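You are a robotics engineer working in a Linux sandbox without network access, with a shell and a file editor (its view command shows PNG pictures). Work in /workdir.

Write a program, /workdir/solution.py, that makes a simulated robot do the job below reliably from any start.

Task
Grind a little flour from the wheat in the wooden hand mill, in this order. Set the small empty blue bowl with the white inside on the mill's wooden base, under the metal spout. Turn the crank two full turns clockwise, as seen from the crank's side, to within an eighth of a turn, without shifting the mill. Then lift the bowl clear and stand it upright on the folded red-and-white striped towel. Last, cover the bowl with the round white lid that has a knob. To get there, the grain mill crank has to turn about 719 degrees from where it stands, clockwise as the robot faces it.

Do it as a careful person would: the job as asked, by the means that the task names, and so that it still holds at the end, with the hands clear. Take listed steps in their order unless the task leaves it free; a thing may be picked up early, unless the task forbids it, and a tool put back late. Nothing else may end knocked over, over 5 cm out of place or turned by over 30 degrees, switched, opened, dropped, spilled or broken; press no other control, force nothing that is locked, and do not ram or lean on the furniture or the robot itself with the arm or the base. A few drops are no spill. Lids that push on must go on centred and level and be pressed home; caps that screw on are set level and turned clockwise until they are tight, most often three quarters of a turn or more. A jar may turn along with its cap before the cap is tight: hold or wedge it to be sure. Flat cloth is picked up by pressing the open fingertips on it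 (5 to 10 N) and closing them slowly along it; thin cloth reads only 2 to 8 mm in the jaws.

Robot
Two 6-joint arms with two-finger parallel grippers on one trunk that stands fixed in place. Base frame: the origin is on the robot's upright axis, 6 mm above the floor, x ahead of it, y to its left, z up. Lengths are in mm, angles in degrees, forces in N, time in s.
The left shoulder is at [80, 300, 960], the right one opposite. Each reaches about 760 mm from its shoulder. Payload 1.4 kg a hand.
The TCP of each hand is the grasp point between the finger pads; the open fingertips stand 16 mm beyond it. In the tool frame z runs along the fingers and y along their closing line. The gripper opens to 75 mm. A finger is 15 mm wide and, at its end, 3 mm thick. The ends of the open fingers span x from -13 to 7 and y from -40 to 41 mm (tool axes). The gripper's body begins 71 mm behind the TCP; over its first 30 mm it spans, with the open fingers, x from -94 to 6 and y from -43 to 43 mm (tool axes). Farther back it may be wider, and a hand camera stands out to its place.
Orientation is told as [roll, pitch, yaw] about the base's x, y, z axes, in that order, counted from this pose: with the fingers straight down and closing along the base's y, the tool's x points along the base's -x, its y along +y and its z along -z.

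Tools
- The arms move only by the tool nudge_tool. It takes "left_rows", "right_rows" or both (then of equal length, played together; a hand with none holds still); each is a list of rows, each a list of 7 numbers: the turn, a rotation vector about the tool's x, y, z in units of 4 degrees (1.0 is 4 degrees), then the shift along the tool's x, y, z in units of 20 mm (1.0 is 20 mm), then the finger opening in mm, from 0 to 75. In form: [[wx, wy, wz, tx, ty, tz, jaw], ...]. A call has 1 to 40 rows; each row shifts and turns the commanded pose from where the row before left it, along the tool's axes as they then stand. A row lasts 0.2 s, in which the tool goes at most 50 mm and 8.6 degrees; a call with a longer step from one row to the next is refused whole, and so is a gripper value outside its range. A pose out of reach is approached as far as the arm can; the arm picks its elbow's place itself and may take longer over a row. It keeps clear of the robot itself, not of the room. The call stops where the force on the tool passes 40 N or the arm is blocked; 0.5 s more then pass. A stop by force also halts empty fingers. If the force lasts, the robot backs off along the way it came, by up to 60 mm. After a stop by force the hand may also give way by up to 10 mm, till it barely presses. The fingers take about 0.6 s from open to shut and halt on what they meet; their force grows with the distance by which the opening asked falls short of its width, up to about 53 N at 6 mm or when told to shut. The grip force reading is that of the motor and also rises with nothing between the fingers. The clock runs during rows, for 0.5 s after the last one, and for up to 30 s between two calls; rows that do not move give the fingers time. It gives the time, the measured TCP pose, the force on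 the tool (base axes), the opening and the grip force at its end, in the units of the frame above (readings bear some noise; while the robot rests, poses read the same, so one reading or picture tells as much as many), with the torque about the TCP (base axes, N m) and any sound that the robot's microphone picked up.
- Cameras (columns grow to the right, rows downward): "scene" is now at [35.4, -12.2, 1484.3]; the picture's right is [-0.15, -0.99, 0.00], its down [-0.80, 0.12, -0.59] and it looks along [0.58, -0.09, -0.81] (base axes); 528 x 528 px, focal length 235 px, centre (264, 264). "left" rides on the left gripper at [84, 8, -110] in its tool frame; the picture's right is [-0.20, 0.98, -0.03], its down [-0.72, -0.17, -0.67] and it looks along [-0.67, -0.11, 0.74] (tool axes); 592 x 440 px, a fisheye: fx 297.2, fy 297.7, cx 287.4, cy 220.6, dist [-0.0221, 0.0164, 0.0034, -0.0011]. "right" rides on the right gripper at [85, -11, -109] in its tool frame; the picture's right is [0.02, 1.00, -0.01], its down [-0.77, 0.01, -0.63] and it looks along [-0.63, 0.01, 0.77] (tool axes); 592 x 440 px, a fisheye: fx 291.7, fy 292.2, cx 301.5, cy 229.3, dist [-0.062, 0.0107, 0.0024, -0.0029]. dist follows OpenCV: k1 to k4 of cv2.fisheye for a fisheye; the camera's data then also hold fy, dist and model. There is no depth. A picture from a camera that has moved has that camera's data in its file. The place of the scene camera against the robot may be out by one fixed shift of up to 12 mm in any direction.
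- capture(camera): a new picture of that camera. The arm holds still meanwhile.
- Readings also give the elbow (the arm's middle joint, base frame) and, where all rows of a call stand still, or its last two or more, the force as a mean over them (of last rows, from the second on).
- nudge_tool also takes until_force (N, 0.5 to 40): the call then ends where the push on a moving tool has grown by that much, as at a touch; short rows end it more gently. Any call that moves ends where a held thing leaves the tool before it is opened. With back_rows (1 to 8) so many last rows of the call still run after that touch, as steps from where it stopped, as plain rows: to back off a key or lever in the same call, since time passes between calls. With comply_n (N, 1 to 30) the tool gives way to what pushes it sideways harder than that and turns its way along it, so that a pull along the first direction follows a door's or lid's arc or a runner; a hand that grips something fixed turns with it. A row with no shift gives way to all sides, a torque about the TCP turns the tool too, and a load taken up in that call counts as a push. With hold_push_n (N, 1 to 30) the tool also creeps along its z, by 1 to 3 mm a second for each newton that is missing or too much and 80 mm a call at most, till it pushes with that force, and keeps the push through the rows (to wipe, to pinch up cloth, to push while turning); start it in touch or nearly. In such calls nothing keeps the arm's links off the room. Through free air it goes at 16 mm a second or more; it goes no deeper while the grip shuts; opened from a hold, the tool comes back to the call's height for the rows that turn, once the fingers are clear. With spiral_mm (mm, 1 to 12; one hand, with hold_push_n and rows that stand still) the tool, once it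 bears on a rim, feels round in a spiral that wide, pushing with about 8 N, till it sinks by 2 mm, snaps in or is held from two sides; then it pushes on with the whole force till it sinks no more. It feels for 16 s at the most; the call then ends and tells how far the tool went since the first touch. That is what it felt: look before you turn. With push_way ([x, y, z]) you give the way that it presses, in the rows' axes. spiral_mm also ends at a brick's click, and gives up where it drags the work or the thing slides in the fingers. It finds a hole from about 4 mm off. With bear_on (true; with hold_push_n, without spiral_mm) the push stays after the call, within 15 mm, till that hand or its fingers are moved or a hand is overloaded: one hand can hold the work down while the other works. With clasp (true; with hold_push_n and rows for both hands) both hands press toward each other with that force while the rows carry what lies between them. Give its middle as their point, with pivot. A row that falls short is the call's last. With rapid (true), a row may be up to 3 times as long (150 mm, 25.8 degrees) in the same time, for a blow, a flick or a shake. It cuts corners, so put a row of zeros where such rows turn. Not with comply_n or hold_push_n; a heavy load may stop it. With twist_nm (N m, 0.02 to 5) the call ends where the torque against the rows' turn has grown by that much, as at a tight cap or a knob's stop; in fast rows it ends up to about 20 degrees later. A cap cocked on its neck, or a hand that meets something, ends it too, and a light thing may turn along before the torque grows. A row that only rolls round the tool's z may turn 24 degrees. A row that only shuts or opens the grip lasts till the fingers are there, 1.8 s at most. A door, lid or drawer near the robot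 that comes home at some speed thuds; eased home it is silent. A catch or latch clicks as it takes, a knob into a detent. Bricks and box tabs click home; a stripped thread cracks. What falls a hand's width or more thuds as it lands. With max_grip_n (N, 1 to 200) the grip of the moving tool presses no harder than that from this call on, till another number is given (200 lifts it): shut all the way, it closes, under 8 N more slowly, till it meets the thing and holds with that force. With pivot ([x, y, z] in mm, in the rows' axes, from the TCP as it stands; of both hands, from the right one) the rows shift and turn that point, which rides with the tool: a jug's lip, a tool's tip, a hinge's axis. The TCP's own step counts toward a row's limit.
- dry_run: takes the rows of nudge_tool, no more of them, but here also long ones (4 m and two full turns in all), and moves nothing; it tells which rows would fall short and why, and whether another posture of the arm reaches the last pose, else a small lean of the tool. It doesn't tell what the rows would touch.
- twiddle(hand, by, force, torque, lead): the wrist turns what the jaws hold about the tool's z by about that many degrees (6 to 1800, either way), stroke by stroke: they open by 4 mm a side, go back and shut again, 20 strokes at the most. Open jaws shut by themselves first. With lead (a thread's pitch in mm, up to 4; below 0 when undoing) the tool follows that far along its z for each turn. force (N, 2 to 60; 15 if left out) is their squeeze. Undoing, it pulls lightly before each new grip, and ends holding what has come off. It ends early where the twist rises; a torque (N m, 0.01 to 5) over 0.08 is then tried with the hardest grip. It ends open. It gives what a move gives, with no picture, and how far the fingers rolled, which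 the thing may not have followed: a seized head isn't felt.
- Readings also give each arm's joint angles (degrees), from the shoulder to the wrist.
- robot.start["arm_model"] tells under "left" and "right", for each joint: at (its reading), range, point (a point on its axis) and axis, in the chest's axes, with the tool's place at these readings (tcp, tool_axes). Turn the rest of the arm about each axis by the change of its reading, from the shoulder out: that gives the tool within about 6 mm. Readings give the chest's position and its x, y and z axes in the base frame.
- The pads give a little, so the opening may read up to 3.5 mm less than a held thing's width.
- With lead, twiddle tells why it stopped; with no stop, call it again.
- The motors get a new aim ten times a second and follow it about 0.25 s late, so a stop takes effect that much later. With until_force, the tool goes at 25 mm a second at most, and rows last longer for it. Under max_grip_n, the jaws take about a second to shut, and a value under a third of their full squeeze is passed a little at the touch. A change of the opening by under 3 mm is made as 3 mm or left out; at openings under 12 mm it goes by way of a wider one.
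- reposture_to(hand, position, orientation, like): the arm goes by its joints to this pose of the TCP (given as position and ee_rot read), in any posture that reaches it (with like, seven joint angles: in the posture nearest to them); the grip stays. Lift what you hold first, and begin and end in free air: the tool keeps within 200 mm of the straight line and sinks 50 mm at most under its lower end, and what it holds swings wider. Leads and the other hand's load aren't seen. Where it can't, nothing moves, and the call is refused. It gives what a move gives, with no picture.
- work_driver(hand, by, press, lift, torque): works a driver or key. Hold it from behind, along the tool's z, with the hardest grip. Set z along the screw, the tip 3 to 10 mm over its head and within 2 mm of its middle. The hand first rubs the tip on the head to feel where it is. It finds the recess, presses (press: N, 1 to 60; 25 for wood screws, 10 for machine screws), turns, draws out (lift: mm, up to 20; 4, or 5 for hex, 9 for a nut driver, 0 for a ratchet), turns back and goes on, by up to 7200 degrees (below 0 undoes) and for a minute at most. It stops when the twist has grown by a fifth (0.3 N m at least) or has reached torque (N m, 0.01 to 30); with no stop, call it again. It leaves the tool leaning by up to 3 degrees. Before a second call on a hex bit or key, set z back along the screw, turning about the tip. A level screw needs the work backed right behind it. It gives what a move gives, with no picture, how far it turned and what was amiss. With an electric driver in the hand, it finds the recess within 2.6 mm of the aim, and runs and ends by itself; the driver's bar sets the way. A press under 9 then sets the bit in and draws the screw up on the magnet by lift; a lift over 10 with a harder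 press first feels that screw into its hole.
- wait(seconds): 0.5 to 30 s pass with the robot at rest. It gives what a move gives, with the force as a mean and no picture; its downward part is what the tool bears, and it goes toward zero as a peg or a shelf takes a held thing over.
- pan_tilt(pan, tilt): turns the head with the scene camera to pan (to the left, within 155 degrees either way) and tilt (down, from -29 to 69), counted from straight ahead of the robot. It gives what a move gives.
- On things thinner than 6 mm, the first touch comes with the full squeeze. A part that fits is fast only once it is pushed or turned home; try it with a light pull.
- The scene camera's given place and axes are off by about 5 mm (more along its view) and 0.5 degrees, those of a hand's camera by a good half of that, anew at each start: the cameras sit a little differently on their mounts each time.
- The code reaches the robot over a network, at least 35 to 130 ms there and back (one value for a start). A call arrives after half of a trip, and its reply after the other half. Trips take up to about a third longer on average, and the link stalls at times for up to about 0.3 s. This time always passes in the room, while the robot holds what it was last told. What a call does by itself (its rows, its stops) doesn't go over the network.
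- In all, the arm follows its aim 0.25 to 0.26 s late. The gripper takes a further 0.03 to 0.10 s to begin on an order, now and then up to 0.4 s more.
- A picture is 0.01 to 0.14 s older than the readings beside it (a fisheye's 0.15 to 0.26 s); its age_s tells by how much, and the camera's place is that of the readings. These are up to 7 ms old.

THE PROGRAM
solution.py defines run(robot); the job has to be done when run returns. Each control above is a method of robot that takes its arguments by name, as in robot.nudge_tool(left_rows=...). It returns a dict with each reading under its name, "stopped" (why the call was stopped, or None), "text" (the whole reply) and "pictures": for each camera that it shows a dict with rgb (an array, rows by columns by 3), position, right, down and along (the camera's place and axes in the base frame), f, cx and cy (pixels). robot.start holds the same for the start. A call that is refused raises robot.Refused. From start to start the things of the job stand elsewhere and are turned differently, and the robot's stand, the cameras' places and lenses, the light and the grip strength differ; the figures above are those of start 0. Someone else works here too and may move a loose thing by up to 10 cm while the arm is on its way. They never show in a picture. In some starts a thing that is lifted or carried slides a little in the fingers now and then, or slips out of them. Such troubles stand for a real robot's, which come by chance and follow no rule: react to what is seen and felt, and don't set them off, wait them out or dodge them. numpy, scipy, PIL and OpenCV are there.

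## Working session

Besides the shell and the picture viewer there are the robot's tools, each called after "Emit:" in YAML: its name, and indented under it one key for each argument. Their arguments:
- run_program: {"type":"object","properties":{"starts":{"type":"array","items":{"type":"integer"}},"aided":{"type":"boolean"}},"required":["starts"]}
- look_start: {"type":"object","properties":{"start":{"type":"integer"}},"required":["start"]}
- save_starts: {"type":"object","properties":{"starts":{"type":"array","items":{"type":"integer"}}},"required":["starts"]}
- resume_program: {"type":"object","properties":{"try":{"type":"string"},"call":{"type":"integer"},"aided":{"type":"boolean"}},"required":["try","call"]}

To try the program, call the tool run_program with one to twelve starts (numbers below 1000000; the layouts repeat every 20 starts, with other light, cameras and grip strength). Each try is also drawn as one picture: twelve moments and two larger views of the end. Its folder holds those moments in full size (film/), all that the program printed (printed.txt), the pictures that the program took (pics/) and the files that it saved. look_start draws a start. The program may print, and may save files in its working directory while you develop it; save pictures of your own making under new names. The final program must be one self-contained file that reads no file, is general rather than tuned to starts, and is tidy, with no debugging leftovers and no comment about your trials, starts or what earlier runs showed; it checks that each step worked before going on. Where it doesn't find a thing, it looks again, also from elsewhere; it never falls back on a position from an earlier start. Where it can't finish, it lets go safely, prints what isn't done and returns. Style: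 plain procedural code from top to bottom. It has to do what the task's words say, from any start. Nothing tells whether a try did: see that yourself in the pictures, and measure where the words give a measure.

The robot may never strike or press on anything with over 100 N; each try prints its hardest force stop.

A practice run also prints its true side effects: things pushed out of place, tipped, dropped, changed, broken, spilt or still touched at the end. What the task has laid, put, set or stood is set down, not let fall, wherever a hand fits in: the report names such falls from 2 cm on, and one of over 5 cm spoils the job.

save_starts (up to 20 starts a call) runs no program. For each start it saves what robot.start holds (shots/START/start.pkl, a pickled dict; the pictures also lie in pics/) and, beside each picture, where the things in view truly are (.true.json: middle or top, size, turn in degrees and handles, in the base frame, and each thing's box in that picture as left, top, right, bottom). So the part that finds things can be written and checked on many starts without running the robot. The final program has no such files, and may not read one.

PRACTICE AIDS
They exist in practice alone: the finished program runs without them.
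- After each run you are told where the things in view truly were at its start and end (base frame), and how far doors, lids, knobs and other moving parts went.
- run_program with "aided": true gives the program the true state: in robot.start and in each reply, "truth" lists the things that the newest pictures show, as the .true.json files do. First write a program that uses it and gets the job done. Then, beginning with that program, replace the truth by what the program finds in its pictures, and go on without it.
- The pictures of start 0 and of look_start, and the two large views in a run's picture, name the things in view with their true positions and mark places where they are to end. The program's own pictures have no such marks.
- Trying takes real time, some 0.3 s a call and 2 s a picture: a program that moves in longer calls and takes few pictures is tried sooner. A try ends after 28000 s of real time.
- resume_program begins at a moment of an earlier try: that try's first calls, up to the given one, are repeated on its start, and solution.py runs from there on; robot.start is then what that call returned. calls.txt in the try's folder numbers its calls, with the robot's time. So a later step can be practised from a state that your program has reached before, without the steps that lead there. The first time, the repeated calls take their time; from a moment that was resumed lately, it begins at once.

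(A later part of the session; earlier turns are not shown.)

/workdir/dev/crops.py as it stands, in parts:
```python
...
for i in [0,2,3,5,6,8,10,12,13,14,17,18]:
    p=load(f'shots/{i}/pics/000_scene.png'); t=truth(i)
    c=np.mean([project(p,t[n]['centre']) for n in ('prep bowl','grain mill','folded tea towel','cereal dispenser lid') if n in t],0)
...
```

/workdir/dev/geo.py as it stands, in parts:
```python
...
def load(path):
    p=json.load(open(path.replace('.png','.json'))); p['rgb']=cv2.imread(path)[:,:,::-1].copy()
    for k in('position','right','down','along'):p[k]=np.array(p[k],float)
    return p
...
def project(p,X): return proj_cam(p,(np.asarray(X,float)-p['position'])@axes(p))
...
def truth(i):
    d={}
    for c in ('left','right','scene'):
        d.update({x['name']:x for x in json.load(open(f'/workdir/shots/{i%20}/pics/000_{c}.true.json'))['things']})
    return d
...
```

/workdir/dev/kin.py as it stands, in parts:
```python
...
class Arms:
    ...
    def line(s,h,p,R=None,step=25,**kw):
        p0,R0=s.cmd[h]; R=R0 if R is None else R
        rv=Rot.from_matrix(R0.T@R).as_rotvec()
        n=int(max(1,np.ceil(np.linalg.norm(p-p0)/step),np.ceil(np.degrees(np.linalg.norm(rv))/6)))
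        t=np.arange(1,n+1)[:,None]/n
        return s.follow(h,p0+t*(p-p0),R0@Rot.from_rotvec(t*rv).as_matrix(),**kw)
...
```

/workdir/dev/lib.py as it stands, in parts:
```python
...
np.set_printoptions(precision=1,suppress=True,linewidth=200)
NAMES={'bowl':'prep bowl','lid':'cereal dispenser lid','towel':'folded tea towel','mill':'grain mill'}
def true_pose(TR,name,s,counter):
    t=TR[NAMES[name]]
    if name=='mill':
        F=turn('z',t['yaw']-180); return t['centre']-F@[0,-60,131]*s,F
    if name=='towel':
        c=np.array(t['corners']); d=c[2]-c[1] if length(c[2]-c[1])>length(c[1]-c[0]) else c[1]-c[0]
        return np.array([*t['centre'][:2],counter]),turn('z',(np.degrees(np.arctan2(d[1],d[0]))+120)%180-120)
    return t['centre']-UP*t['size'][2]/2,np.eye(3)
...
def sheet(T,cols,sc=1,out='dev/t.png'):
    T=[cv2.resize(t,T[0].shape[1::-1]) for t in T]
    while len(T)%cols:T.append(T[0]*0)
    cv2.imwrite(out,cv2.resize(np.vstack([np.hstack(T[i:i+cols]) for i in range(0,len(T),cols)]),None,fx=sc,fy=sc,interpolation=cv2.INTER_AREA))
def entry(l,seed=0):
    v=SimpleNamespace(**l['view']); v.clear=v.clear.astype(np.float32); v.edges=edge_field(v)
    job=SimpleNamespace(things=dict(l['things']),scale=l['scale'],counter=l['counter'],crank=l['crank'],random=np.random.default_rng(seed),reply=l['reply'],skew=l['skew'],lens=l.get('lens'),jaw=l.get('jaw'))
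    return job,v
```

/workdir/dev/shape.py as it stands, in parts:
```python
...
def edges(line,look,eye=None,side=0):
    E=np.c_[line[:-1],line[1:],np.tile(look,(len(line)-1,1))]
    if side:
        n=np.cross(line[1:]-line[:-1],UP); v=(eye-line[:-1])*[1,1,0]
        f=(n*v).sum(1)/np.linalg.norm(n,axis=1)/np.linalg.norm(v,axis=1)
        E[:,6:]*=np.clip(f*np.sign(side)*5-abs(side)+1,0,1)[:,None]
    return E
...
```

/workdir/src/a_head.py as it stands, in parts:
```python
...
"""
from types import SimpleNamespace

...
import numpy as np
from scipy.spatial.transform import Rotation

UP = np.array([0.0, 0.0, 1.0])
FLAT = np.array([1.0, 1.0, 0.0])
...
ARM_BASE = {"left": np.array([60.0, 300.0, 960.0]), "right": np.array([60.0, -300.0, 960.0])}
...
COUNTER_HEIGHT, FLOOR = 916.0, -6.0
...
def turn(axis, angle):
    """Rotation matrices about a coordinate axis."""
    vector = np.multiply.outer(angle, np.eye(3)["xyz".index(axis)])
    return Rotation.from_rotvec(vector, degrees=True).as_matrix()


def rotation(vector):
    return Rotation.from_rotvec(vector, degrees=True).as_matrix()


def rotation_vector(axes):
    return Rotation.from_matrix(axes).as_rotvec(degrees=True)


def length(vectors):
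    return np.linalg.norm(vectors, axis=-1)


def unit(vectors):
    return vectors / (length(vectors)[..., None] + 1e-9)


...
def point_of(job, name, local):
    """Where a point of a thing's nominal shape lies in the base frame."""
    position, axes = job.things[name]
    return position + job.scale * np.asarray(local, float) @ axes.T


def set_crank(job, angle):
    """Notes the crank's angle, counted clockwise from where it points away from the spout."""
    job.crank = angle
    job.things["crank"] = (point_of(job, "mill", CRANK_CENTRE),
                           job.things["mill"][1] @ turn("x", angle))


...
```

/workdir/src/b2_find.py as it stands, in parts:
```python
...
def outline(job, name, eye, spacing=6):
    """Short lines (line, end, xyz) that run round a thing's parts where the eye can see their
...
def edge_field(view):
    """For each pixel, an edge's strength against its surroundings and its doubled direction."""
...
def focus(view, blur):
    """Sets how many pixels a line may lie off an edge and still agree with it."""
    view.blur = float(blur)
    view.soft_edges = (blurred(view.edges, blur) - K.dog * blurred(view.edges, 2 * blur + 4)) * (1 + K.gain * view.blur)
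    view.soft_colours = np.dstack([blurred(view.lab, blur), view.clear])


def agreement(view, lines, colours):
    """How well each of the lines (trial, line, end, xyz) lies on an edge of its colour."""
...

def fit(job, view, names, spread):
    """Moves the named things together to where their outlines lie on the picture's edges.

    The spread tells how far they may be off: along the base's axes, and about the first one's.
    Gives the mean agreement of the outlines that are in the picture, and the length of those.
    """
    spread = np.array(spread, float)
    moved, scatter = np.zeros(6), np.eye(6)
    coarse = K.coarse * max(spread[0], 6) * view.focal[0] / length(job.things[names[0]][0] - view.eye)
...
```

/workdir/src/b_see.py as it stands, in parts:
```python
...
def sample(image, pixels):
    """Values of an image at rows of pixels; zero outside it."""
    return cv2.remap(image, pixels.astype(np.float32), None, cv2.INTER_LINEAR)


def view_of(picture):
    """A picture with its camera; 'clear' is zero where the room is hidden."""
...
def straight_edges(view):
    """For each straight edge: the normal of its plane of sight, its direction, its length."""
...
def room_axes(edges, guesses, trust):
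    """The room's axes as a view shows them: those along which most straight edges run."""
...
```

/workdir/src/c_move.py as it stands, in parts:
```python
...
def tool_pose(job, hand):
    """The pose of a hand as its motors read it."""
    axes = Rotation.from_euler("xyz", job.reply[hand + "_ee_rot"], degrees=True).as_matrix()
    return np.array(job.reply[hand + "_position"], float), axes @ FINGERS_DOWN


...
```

View /workdir/dev/t.png

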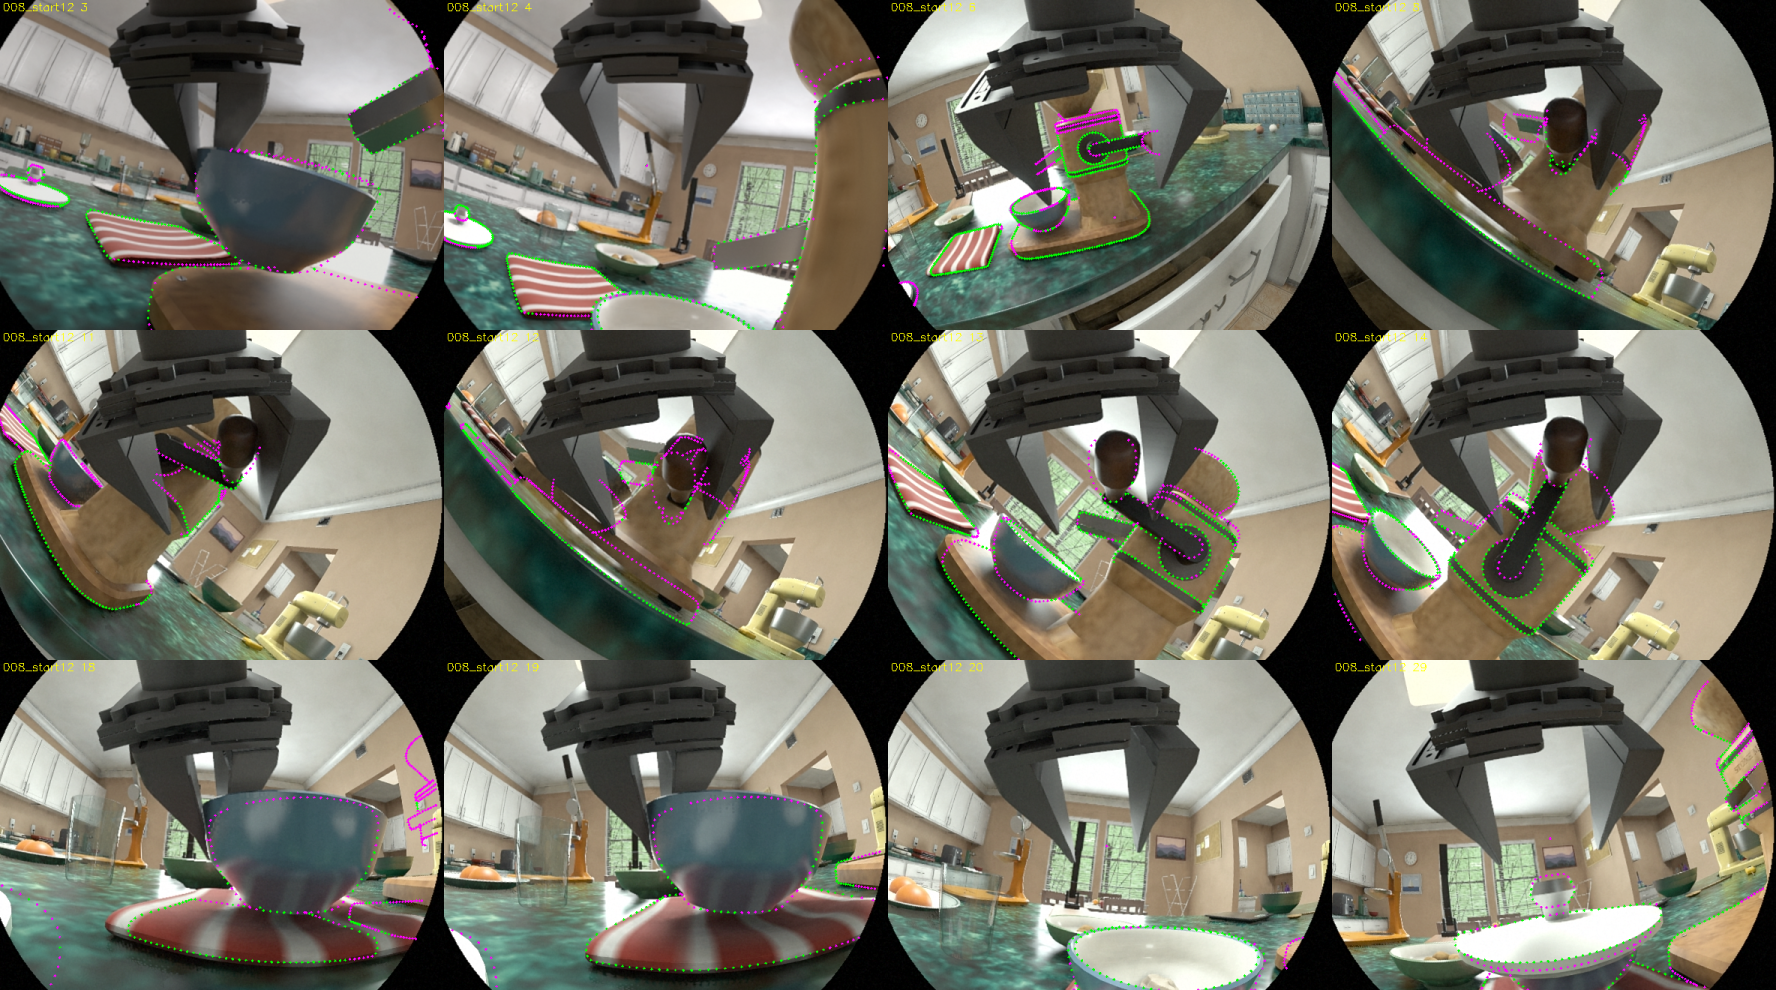

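```bash
cd /workdir && cat > dev/f4.py <<'E'
exec(open('dev/lib.py').read())
T=[]
for run,ids in(('008_start12',[(2,[3.2,-.5,-1.6]),(3,[3.2,-2.2,-2]),(6,[-2.5,2.5,4.8]),(14,[-2.9,1.7,3.9]),(19,[-4,2.4,3.6])]),('007_start0',[(4,[1.9,.2,-1.9]),(19,[2.4,.4,-1.6]),(31,[.9,0,0])])):
  L=pickle.load(open(f'runs/{run}/log.pkl','rb'))
  job,v=entry(L[0]); room=room_axes(straight_edges(v), turn("z", np.arange(90)), 1.0); print(rotation_vector(room)); room=turn('z',rotation_vector(room)[2])
  for i,sk in ids:
    l=L[i]; job,v=entry(l); hand=min(ARM_BASE,key=lambda h:abs(length(l['reply'][h+'_position']-v.eye)-139))
    ax=tool_pose(job,hand)[1]; out=[]
    for C in(np.eye(3),ax@rotation(sk)@l['skew'][hand].T@ax.T):
        v.axes=C@v.axes; n,m,s=straight_edges(v)
        miss=np.degrees(n@room)/np.sqrt(np.maximum(1-(m@room)**2,.05))
        out+=[np.exp(-miss**2/6).T@s,np.exp(-miss**2/1).T@s]
    print(run,i,len(s),s.sum().round(),*out,rotation_vector(room@room_axes((n,m,s),room[None],.3).T))
    im=v.rgb[:,:,::-1].copy(); ends=cv2.createLineSegmentDetector().detect(cv2.cvtColor(v.rgb,cv2.COLOR_RGB2GRAY))[0].reshape(-1,2,2).astype(float)
    ends=ends[(length(ends[:,1]-ends[:,0])>10)&(sample(v.clear,ends).min(1)>.5)]
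    for e,mi in zip(ends,miss):
        k=np.argmin(abs(mi)); cv2.line(im,*e.round().astype(int).tolist(),[(0,0,255),(0,255,0),(255,0,0)][k] if abs(mi[k])<1.5 else (0,255,255),1)
    T.append(im[::-1,::-1])
sheet(T[:6],3)
E
python dev/f4.py
```

```text
[ 0.1  0.  85.7]
008_start12 2 343 7796.0 [1307.7 1275.8 1501.9] [ 859.1  822.5 1099.2] [1302.6 1201.3 1436.6] [ 793.6  796.8 1021.2] [ 0.2  0.5 -0.5]
008_start12 3 271 6278.0 [ 401.  1457.6  641.4] [176.3 772.3 499.2] [494.8 960.7 670.6] [214.7 304.4 496.2] [-0.4 -0.5  0.4]
008_start12 6 244 6105.0 [2236.4  520.7  121. ] [1823.5  304.9   72.1] [2095.5  174.5  354.3] [1374.4  124.9  264.1] [-0.6 -0.2  0.2]
008_start12 14 205 4883.0 [462.2 630.7 688.9] [198.8 384.2 490.9] [479.5 499.5 687.3] [197.  260.3 520.5] [1.5 0.9 2.8]
008_start12 19 249 5610.0 [661.7 739.8 524.9] [336.7 443.4 328.7] [452.1 656.2 509.4] [ 86.9 278.4 174.2] [ 1.1 -1.5 -1.8]
[-0.1 -0.1 89. ]
007_start0 4 232 5052.0 [1082.3  510.3  250.8] [843.1 282.8 156.5] [1011.5  524.2  232.7] [669.5 211.2 136.8] [0.  0.2 1.5]
007_start0 19 359 7453.0 [ 732.2 1256.9  660.4] [405.6 764.7 389.9] [659.9 949.2 674.4] [443.5 471.5 464.8] [ 0.2  0.2 -0.4]
007_start0 31 353 6964.0 [ 710.9 1020.8  625.7] [389.3 470.7 422.2] [686.  867.8 660.7] [351.3 503.3 477.3] [-0.3 -0.4  2.2]
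```

View /workdir/dev/t.png

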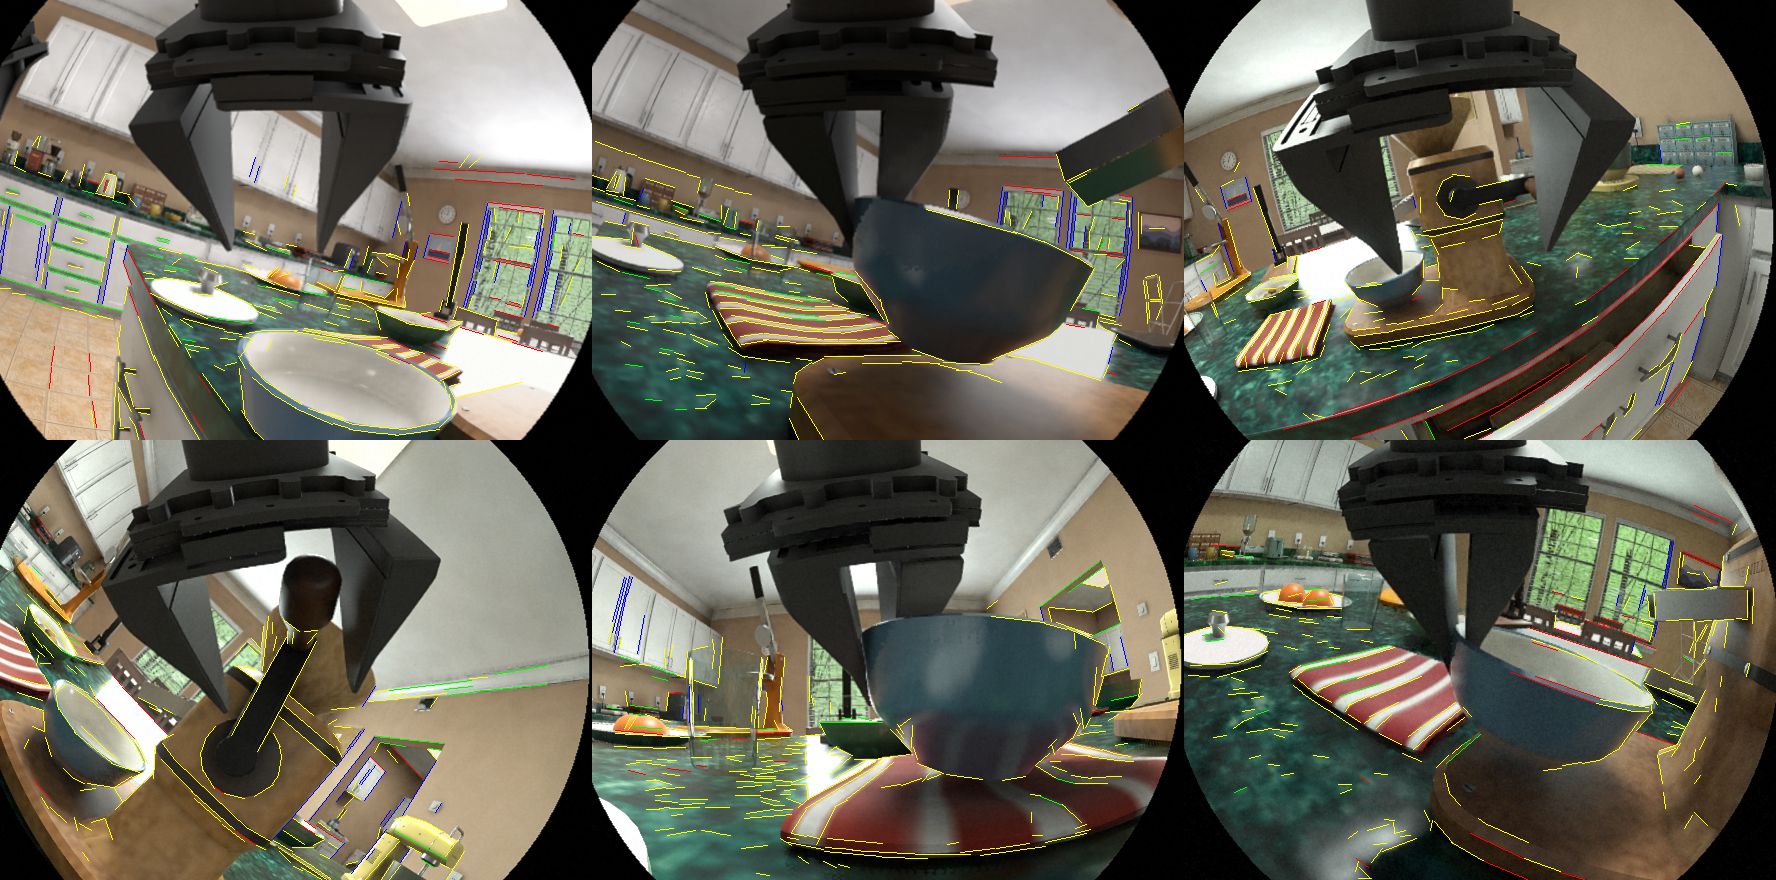

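```bash
cd /workdir && python - <<'E'
s=open('src/b2_find.py').read()
a=s.index("def fit(")
s=s[:a]+'''def displaced(lines, pivot, moves):
    """The lines after each of the moves: a shift, and a rotation vector about the pivot."""
    turned = (lines - pivot).reshape(-1, 3) @ rotation(-moves[:, 3:])
    return (turned + pivot + moves[:, None, :3]).reshape(len(moves), -1, 2, 3)


def fit(job, view, names, shifts, turns=(0, 0, 0)):
    """Moves the named things together to where their outlines lie on the picture's edges.

    They may be off by about shifts along the base's axes and turns about the first one's axes.
    Gives the mean agreement of the outlines that are in the picture.
    """
    freedom = block_diag(np.diag(shifts), np.diag(turns) @ job.things[names[0]][1].T)
    distance = length(job.things[names[0]][0] - view.eye)
    coarse = K.coarse * np.hypot(max(shifts), 2 * max(turns)) * view.focal[0] / distance
    moved = np.zeros(6)
    for level, blur in enumerate(np.geomspace(max(coarse, 1.5), K.fine, K.levels)):
        lines, colours = map(np.concatenate, zip(*[outline(job, name, view.eye) for name in names]))
        shown = sample(view.clear, project(view, lines)).min(axis=1) if len(lines) else 0
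        if np.sum(shown) < 8:
            return 0.0
        pivot = np.average(lines[:, 0], axis=0, weights=shown)
        ends = project(view, lines)
        across = unit(ends[:, 1] - ends[:, 0])[:, ::-1] * [1, -1] * shown[:, None]
        slopes = 10 * ((project(view, displaced(lines, pivot, freedom / 10)) - ends)[:, :, 0] * across).sum(axis=2)
        stiffness = slopes @ slopes.T / shown.sum() / blur ** 2
        focus(view, blur)
        best = np.zeros(6)
        for count, reach in [(K.first, 1000)] * (level == 0) + K.rounds:
            trials = best + job.random.multivariate_normal(np.zeros(6), np.linalg.inv(stiffness / reach ** 2 + np.eye(6) * (1 if reach > 9 else K.reg)), count) * freedom.any(axis=1)
            trials[0] = best
            scores = agreement(view, displaced(lines, pivot, trials @ freedom), colours).sum(axis=1)
            order = np.argsort(K.prior * ((moved + trials) ** 2).sum(axis=1) - scores)
            best = trials[order[:1 if reach > 9 else K.elite]].mean(axis=0)
        moved += best
        shift, spin = np.split(best @ freedom, 2)
        for name in names:
            position, axes = job.things[name]
            job.things[name] = pivot + shift + rotation(spin) @ (position - pivot), rotation(spin) @ axes
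    return scores.max() / max(shown.sum(), 30)


def search(job, view, name, heights, headings):
    """Looks all over the counter for a thing. Gives the likeliest (agreement, pose) pairs."""
    far, bearing = (grid.ravel() for grid in np.meshgrid(np.arange(330, 1050, 16), np.arange(-90, 70, 1.4)))
    swings = turn("z", bearing)
    focus(view, 3)
    found = []
    for height, heading in product(heights, headings):
        below_eye = view.eye * FLAT + height * UP
        job.things[name] = below_eye + [650, 0, 0], turn("z", heading)
        lines, colours = outline(job, name, view.eye, 14)
        positions = below_eye + far[:, None] * swings[:, :, 0]
        moves = np.hstack([positions - job.things[name][0], bearing[:, None] * UP])
        scores = agreement(view, displaced(lines, job.things[name][0], moves), colours).mean(axis=1)
        found += [(scores[k], positions[k], swings[k] @ turn("z", heading)) for k in np.argsort(-scores)[:150]]
    found.sort(key=lambda hit: -hit[0])
    fitted = []
    while found and len(fitted) < 6:
        job.things[name] = found[0][1:]
        fitted.append((fit(job, view, [name], (12, 12, 12), (0, 0, 7 * (len(headings) > 1))), job.things[name], found[0][0]))
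        found = [hit for hit in found if length(hit[1] - found[0][1]) > 45]
    del job.things[name]
    return sorted(fitted, key=lambda hit: -hit[0])


K = SimpleNamespace(chroma=1.5, pre=0.7, own=0.3, c=1.5, coarse=0.35, fine=0.9, levels=5, rounds=[(70, .6), (70, .4), (70, .25)], first=1500, prior=1.0, elite=6, reg=3, dog=1.0, gain=0.4, off=1.2, we=0.7, sat=1.5)
'''
open('src/b2_find.py','w').write(s)
s=open('src/a_head.py').read()
s=s.replace("from types import","from itertools import product\nfrom types import").replace("from scipy.spatial","from scipy.linalg import block_diag\nfrom scipy.spatial")
open('src/a_head.py','w').write(s)
E
cat > dev/s1.py <<'E'
exec(open('dev/lib.py').read())
import geo
T=[]
for i in range(20):
    v=view_of(geo.load(f'shots/{i}/pics/000_scene.png')); v.edges=edge_field(v); TR=geo.truth(i); t=time.time()
    job=SimpleNamespace(things={},scale=1.0,random=np.random.default_rng(0))
    sc=np.linspace(.92,1.08,6); H=v.eye[2]+COUNTER_HEIGHT-(v.eye[2]-FLOOR)/sc
    F=search(job,v,'mill',H,range(-30,46,15)); q,(p,A),c=F[0]
    s=job.scale=(v.eye[2]-FLOOR)/(COUNTER_HEIGHT+v.eye[2]-p[2]); p=v.eye+s*(p-v.eye); job.things['mill']=p,A; job.counter=p[2]; set_crank(job,0)
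    ts=TR['folded tea towel']; ts=max(length(np.diff(ts['corners'],axis=0)))/162.5
    o=f'{i} s {s:.3f} {ts:.3f} q {q:.2f} c {c:.2f} others {max([0]+[f[0] for f in F if length(project(v,f[1][0])-project(v,p))>15]):.2f}'
    if 'grain mill' in TR:
        tp,tA=true_pose(TR,'mill',TR['grain mill']['size'][2]/262,0); o+=f' {p-tp} yaw {rotation_vector(A@tA.T)[2]:.1f} rel {rotation_vector(tA)[2]-np.degrees(np.arctan2(*(tp-v.eye)[1::-1])):.0f}'
    print(o,round(time.time()-t))
    for name in('towel','bowl','lid'):
        F=search(job,v,name,[job.counter],range(-90,90,15) if name=='towel' else [0]); o='   '+name
        tp=true_pose(TR,name,s,job.counter)[0] if NAMES[name] in TR else np.zeros(3)
        for q,(pp,A),c in F[:3]:
            near=min(TR,key=lambda n:length(project(v,np.array(TR[n].get('centre',[0,0,0.])))-project(v,pp)))
            o+=f' | {q:.2f} c{c:.2f} dz{pp[2]-p[2]:.0f} '+('OK' if length(project(v,pp)-project(v,tp))<8 else near[:8])
        print(o)
E
python dev/s1.py
```

```text
0 s 0.922 0.924 q 0.82 c 0.47 others 0.32 [17.  10.8  3.5] yaw -1.4 rel 12 17
   towel | 1.20 c1.24 dz-4 OK | 0.80 c0.82 dz-2 side pla | 0.70 c0.85 dz-4 orange h
   bowl | 1.23 c1.05 dz8 OK | 0.99 c0.82 dz48 baking t | 0.59 c0.78 dz12 walnut
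   lid | 1.35 c0.92 dz1 OK | 1.17 c1.02 dz15 walnut | 1.08 c0.79 dz-31 prep bow
1 s 1.054 1.043 q 0.81 c 0.61 others 0.00 14
   towel | 1.14 c0.53 dz-20 OK | 1.12 c1.14 dz-5 OK | 0.56 c0.60 dz28 baking t
   bowl | 0.77 c0.76 dz1 cereal d | 0.63 c0.58 dz0 OK | 0.61 c0.78 dz8 folded t
   lid | 1.02 c0.82 dz5 folded t | 0.59 c0.61 dz-13 OK | 0.46 c0.53 dz3 baking t
2 s 0.941 0.929 q 0.88 c 0.79 others 0.00 [7.  3.3 7. ] yaw -2.1 rel 1 15
   towel | 1.09 c0.95 dz-3 grain mi | 0.87 c1.25 dz2 OK | 0.67 c0.86 dz6 grain mi
   bowl | 1.42 c1.31 dz15 OK | 0.77 c0.91 dz9 cereal d | 0.74 c0.96 dz4 walnut
   lid | 1.24 c0.86 dz16 walnut | 1.19 c0.73 dz-27 prep bow | 1.13 c0.65 dz-2 OK
3 s 0.941 0.936 q 0.79 c 0.46 others 0.00 [11.5 -9.  -0.8] yaw -2.0 rel 33 13
   towel | 1.10 c1.07 dz-4 OK | 0.87 c0.92 dz-5 orange h | 0.83 c0.59 dz4 orange h
   bowl | 1.20 c0.89 dz3 OK | 1.19 c1.06 dz34 cereal d | 0.54 c0.60 dz7 folded t
   lid | 1.47 c1.06 dz-3 OK | 1.08 c0.82 dz8 folded t | 0.98 c0.73 dz-17 prep bow
4 s 0.939 0.936 q 0.91 c 0.43 others 0.00 [ 0.6 13.4  3.4] yaw -1.4 rel 5 14
   towel | 1.27 c1.18 dz-14 OK | 1.26 c1.41 dz-6 OK | 1.11 c1.17 dz28 OK
   bowl | 1.07 c0.88 dz2 OK | 0.67 c1.03 dz10 nut bowl | 0.62 c1.19 dz-2 cereal dTraceback (most recent call last):
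  File "/workdir/dev/s1.py", line 16, in <module>
    F=search(job,v,name,[job.counter],range(-90,90,15) if name=='towel' else [0]); o='   '+name
  File "<string>", line 407, in search
  File "<string>", line 345, in agreement
  File "<string>", line 205, in sample
cv2.error: OpenCV(4.12.0) /io/opencv/modules/imgproc/src/imgwarp.cpp:1703: error: (-215:Assertion failed) !_map1.empty() in function 'remap'
```

```bash
cd /workdir && cat > dev/s2.py <<'E'
exec(open('dev/lib.py').read())
import geo
def disc(r,z):
    k=np.arange(90); return turn('z',137.5*k)[:,:,0]*r*np.sqrt((k+.5)/90)[:,None]+z*UP
out={}
for i in range(20):
    v=view_of(geo.load(f'shots/{i}/pics/000_scene.png')); v.edges=edge_field(v); TR=geo.truth(i)
    ts=TR['folded tea towel']; s=max(length(np.diff(ts['corners'],axis=0)))/162.5; c=ts['centre'][2]-7.5*s
    for name,src,r,z in(('towel','towel',55,14),('bowl','bowl',45,49),('lid','lid',55,13),('mill','mill',45,22),('lid','nut bowl',55,13)):
        job=SimpleNamespace(things={},scale=s,random=np.random.default_rng(0))
        try: job.things[name]=true_pose(TR,name,s,c) if src in NAMES else (np.array(TR[src if src in TR else 'walnut']['centre']),np.eye(3))
        except KeyError: continue
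        q=fit(job,v,[name],(12,12,6),(0,0,3))
        lab=sample(v.lab,project(v,point_of(job,name,disc(r,z)))[None])[0]
        L,C=outline(job,name,v.eye); x=''
        if name in('bowl','lid'):
            ring=point_of(job,name,turn('z',np.arange(0,360,6))[:,:,0]*(56 if name=='bowl' else 67)+(z-2)*UP); x=sample(v.lab,project(v,ring)[None])[0].mean(0)-np.median(lab,0)
        out.setdefault(src,[]).append(f'{i:2d} q{q:.2f} mean {lab.mean(0).round()} std {lab.std(0)} {x}')
for k,o in out.items(): print(k); print('\n'.join(o))
E
python dev/s2.py
```

```text
towel
 0 q1.20 mean [64. 22. 12.] std [20.4 13.3  8. ] 
 1 q1.14 mean [62. 18. 13.] std [22.8 12.6  9.4] 
 2 q1.31 mean [67. 27. 16.] std [16.9 11.8  9.7] 
 3 q1.10 mean [47. 21. 18.] std [20.4  9.5  6.9] 
 4 q1.27 mean [64. 30. 14.] std [15.5 14.5  7. ] 
 5 q1.16 mean [51. 20.  5.] std [18.5 11.2  7.9] 
 6 q1.16 mean [68. 28. 15.] std [20.  18.3  9.7] 
 7 q1.33 mean [61. 23. 11.] std [20.1 12.5  3.9] 
 8 q1.25 mean [64. 24. 18.] std [20.9 14.4  9.6] 
 9 q1.41 mean [66. 28.  9.] std [19.1 14.5  6.5] 
10 q1.34 mean [63. 24. 12.] std [21.4 13.1  8.3] 
11 q1.23 mean [66. 28.  8.] std [20.1 16.2  5.9] 
12 q1.19 mean [63. 21. 18.] std [22.2 13.8 10.2] 
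13 q1.43 mean [60. 34. 16.] std [22.9 18.7 10. ] 
14 q1.41 mean [74. 31. 16.] std [17.3 20.9 11. ] 
15 q1.47 mean [66. 29. 18.] std [20.4 18.5  7.3] 
16 q0.86 mean [48.  8.  8.] std [24.  12.1  5.7] 
17 q1.19 mean [74. 30. 17.] std [15.8 19.6 10.7] 
18 q1.48 mean [73. 33. 18.] std [16.1 21.4 11.6] 
19 q1.17 mean [70. 32. 16.] std [14.2 16.8 10. ] 
bowl
 0 q1.23 mean [84. -6.  1.] std [10.3  0.5  1.4] [-25.5   1.9  -8.1]
 1 q0.63 mean [78. -4. -0.] std [16.4  1.6  1.8] [-3.5  1.3 -3.2]
 2 q1.35 mean [96.  1. -1.] std [4.8 1.4 0.8] [-22.4  -0.5 -10.4]
 3 q1.20 mean [69.  1.  5.] std [6.  0.3 0.6] [-16.8  -1.3  -5.1]
 4 q1.07 mean [82. -2.  5.] std [4.9 0.3 2.4] [-22.8  -1.2  -8.6]
 5 q1.23 mean [75. -1. -5.] std [9.4 0.6 2.5] [-15.9  -0.5  -7.9]
 6 q1.11 mean [83. -3.  5.] std [10.7  0.7  2.4] [-20.1  -1.   -9.3]
 7 q1.18 mean [80. -6.  6.] std [8.8 1.  0.4] [-27.3  -1.6  -6.9]
 8 q1.20 mean [88.  2.  5.] std [9.1 1.2 2.2] [-24.   -2.3  -7.8]
 9 q1.35 mean [95.  0.  4.] std [5.8 0.6 3.6] [-29.4  -1.2  -4.5]
10 q1.46 mean [92. -0.  0.] std [7.4 0.4 0.6] [-23.6  -3.4  -6.5]
11 q1.10 mean [74.  4.  1.] std [9.1 0.8 1.1] [-18.2  -2.4  -6. ]
12 q1.15 mean [82. -2.  5.] std [11.3  0.9  2.1] [-20.9  -1.  -12.1]
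13 q1.25 mean [79.  2.  8.] std [8.1 0.7 2.6] [-18.7  -3.2 -10.6]
14 q1.32 mean [99. -0.  3.] std [1.7 0.7 3.5] [-27.   -1.2 -10.3]
15 q1.35 mean [94.  0.  7.] std [6.5 1.5 4.5] [-32.7  -5.3 -11.7]
16 q0.69 mean [78. -6.  9.] std [13.3  1.4  2.7] [-34.6   1.6  -6.7]
17 q1.18 mean [89.  2.  4.] std [7.2 0.8 1.2] [-15.4  -2.8  -6.9]
18 q1.06 mean [85.  2.  6.] std [5.6 0.5 3.6] [-31.4  -3.5  -7.1]
19 q1.24 mean [89.  0.  2.] std [3.5 1.  4.5] [-17.8  -4.2  -5. ]
lid
 0 q1.37 mean [97. -1. -1.] std [9.1 0.9 0.4] [-18.4  -2.4  -1. ]
 1 q0.57 mean [92. -3. -2.] std [13.9  1.9  1.7] [-37.9  -4.6   1.9]
 2 q1.12 mean [87.  5. -3.] std [12.   1.   1.4] [-18.8  -3.6  -0.4]
 3 q1.46 mean [82.  1.  1.] std [9.4 0.9 0.7] [-24.7  -1.7  -0.6]
 4 q0.54 mean [59. -1.  2.] std [31.9  0.7  1. ] [-18.4  -1.7  -0.1]
 5 q1.36 mean [84. -1. -8.] std [13.6  0.5  1.7] [-15.5  -2.5   3.5]
 6 q0.49 mean [27. -1.  1.] std [27.6  0.6  0.8] [30.  -1.7 -0.6]
 7 q1.28 mean [94.  1.  4.] std [11.   2.3  0.8] [-18.9  -9.8   0.2]
 8 q0.23 mean [35.  1.  1.] std [33.   0.7  0.8] [16.5 -1.5  1.4]
 9 q1.32 mean [95.  1.  0.] std [7.5 0.4 0.8] [-8.9 -4.   1.8]
10 q1.43 mean [95. -0. -1.] std [10.4  0.4  1.5] [-18.6  -3.6   1.2]
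11 q1.38 mean [94.  1. -0.] std [13.4  1.3  0.9] [-15.9  -3.5   1.8]
12 q0.65 mean [62. -0.  1.] std [40.6  0.6  0.8] [-37.4  -1.6   0.3]
13 q1.40 mean [90.  4. -1.] std [10.6  1.2  1.7] [-22.9  -6.7   1.3]
14 q0.89 mean [73.  1.  0.] std [30.5  0.9  1.6] [-33.9  -3.1   0.6]
15 q1.35 mean [96. -1.  3.] std [11.   0.6  0.8] [-21.3  -3.1  -0.1]
16 q1.39 mean [91. -6.  6.] std [8.2 0.7 0.8] [-18.6  -0.1  -0.8]
17 q0.56 mean [64.  1. -0.] std [35.7  0.7  0.5] [-16.6  -0.7   0.5]
18 q0.76 mean [73. -0.  2.] std [32.7  1.4  2.8] [-52.1  -0.6   2.4]
19 q1.29 mean [94.  0.  2.] std [10.7  0.9  1.3] [-6.9 -4.5  1.4]
mill
 0 q0.80 mean [60.  6. 24.] std [2.5 0.5 1.3] 
 2 q0.88 mean [81. 12. 21.] std [2.7 0.6 1.4] 
 3 q0.79 mean [55. 11. 24.] std [2.8 0.5 1.1] 
 4 q0.91 mean [68.  6. 26.] std [2.4 0.6 1.5] 
 5 q0.78 mean [65. 11. 12.] std [2.4 0.5 1.3] 
 6 q0.93 mean [76.  5. 35.] std [2.8 0.5 1.5] 
 7 q0.92 mean [64.  2. 32.] std [3.9 0.5 1.5] 
 8 q0.93 mean [71. 13. 23.] std [2.3 0.5 0.9] 
 9 q0.38 mean [69.  7. 27.] std [26.5  3.  12.1] 
10 q0.92 mean [84. 10. 21.] std [2.6 0.7 1.8] 
11 q0.71 mean [73. 18. 18.] std [3.3 0.7 1.3] 
12 q0.95 mean [68.  8. 31.] std [2.9 0.4 1.4] 
13 q0.71 mean [76. 19. 29.] std [3.3 0.7 1.8] 
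14 q0.93 mean [78.  9. 27.] std [3.3 0.8 1.4] 
15 q0.93 mean [69. 14. 34.] std [3.5 0.7 1.5] 
16 q0.36 mean [67. -3. 11.] std [16.5  2.4  4.7] 
17 q0.90 mean [91.  4. 20.] std [2.3 2.  1.3] 
18 q1.02 mean [86.  6. 29.] std [2.6 2.7 2.1] 
19 q0.96 mean [74.  5. 32.] std [3.5 1.6 1.5] 
nut bowl
 0 q1.19 mean [79. -3.  6.] std [19.2  4.1  8.2] [-9.1 -3.5  0.1]
 2 q1.23 mean [90.  2.  5.] std [15.5  4.2  7.6] [-6.7 -3.8  0.9]
 4 q1.17 mean [78.  1.  9.] std [15.2  3.3  7.4] [-11.   -5.4   1.7]
```

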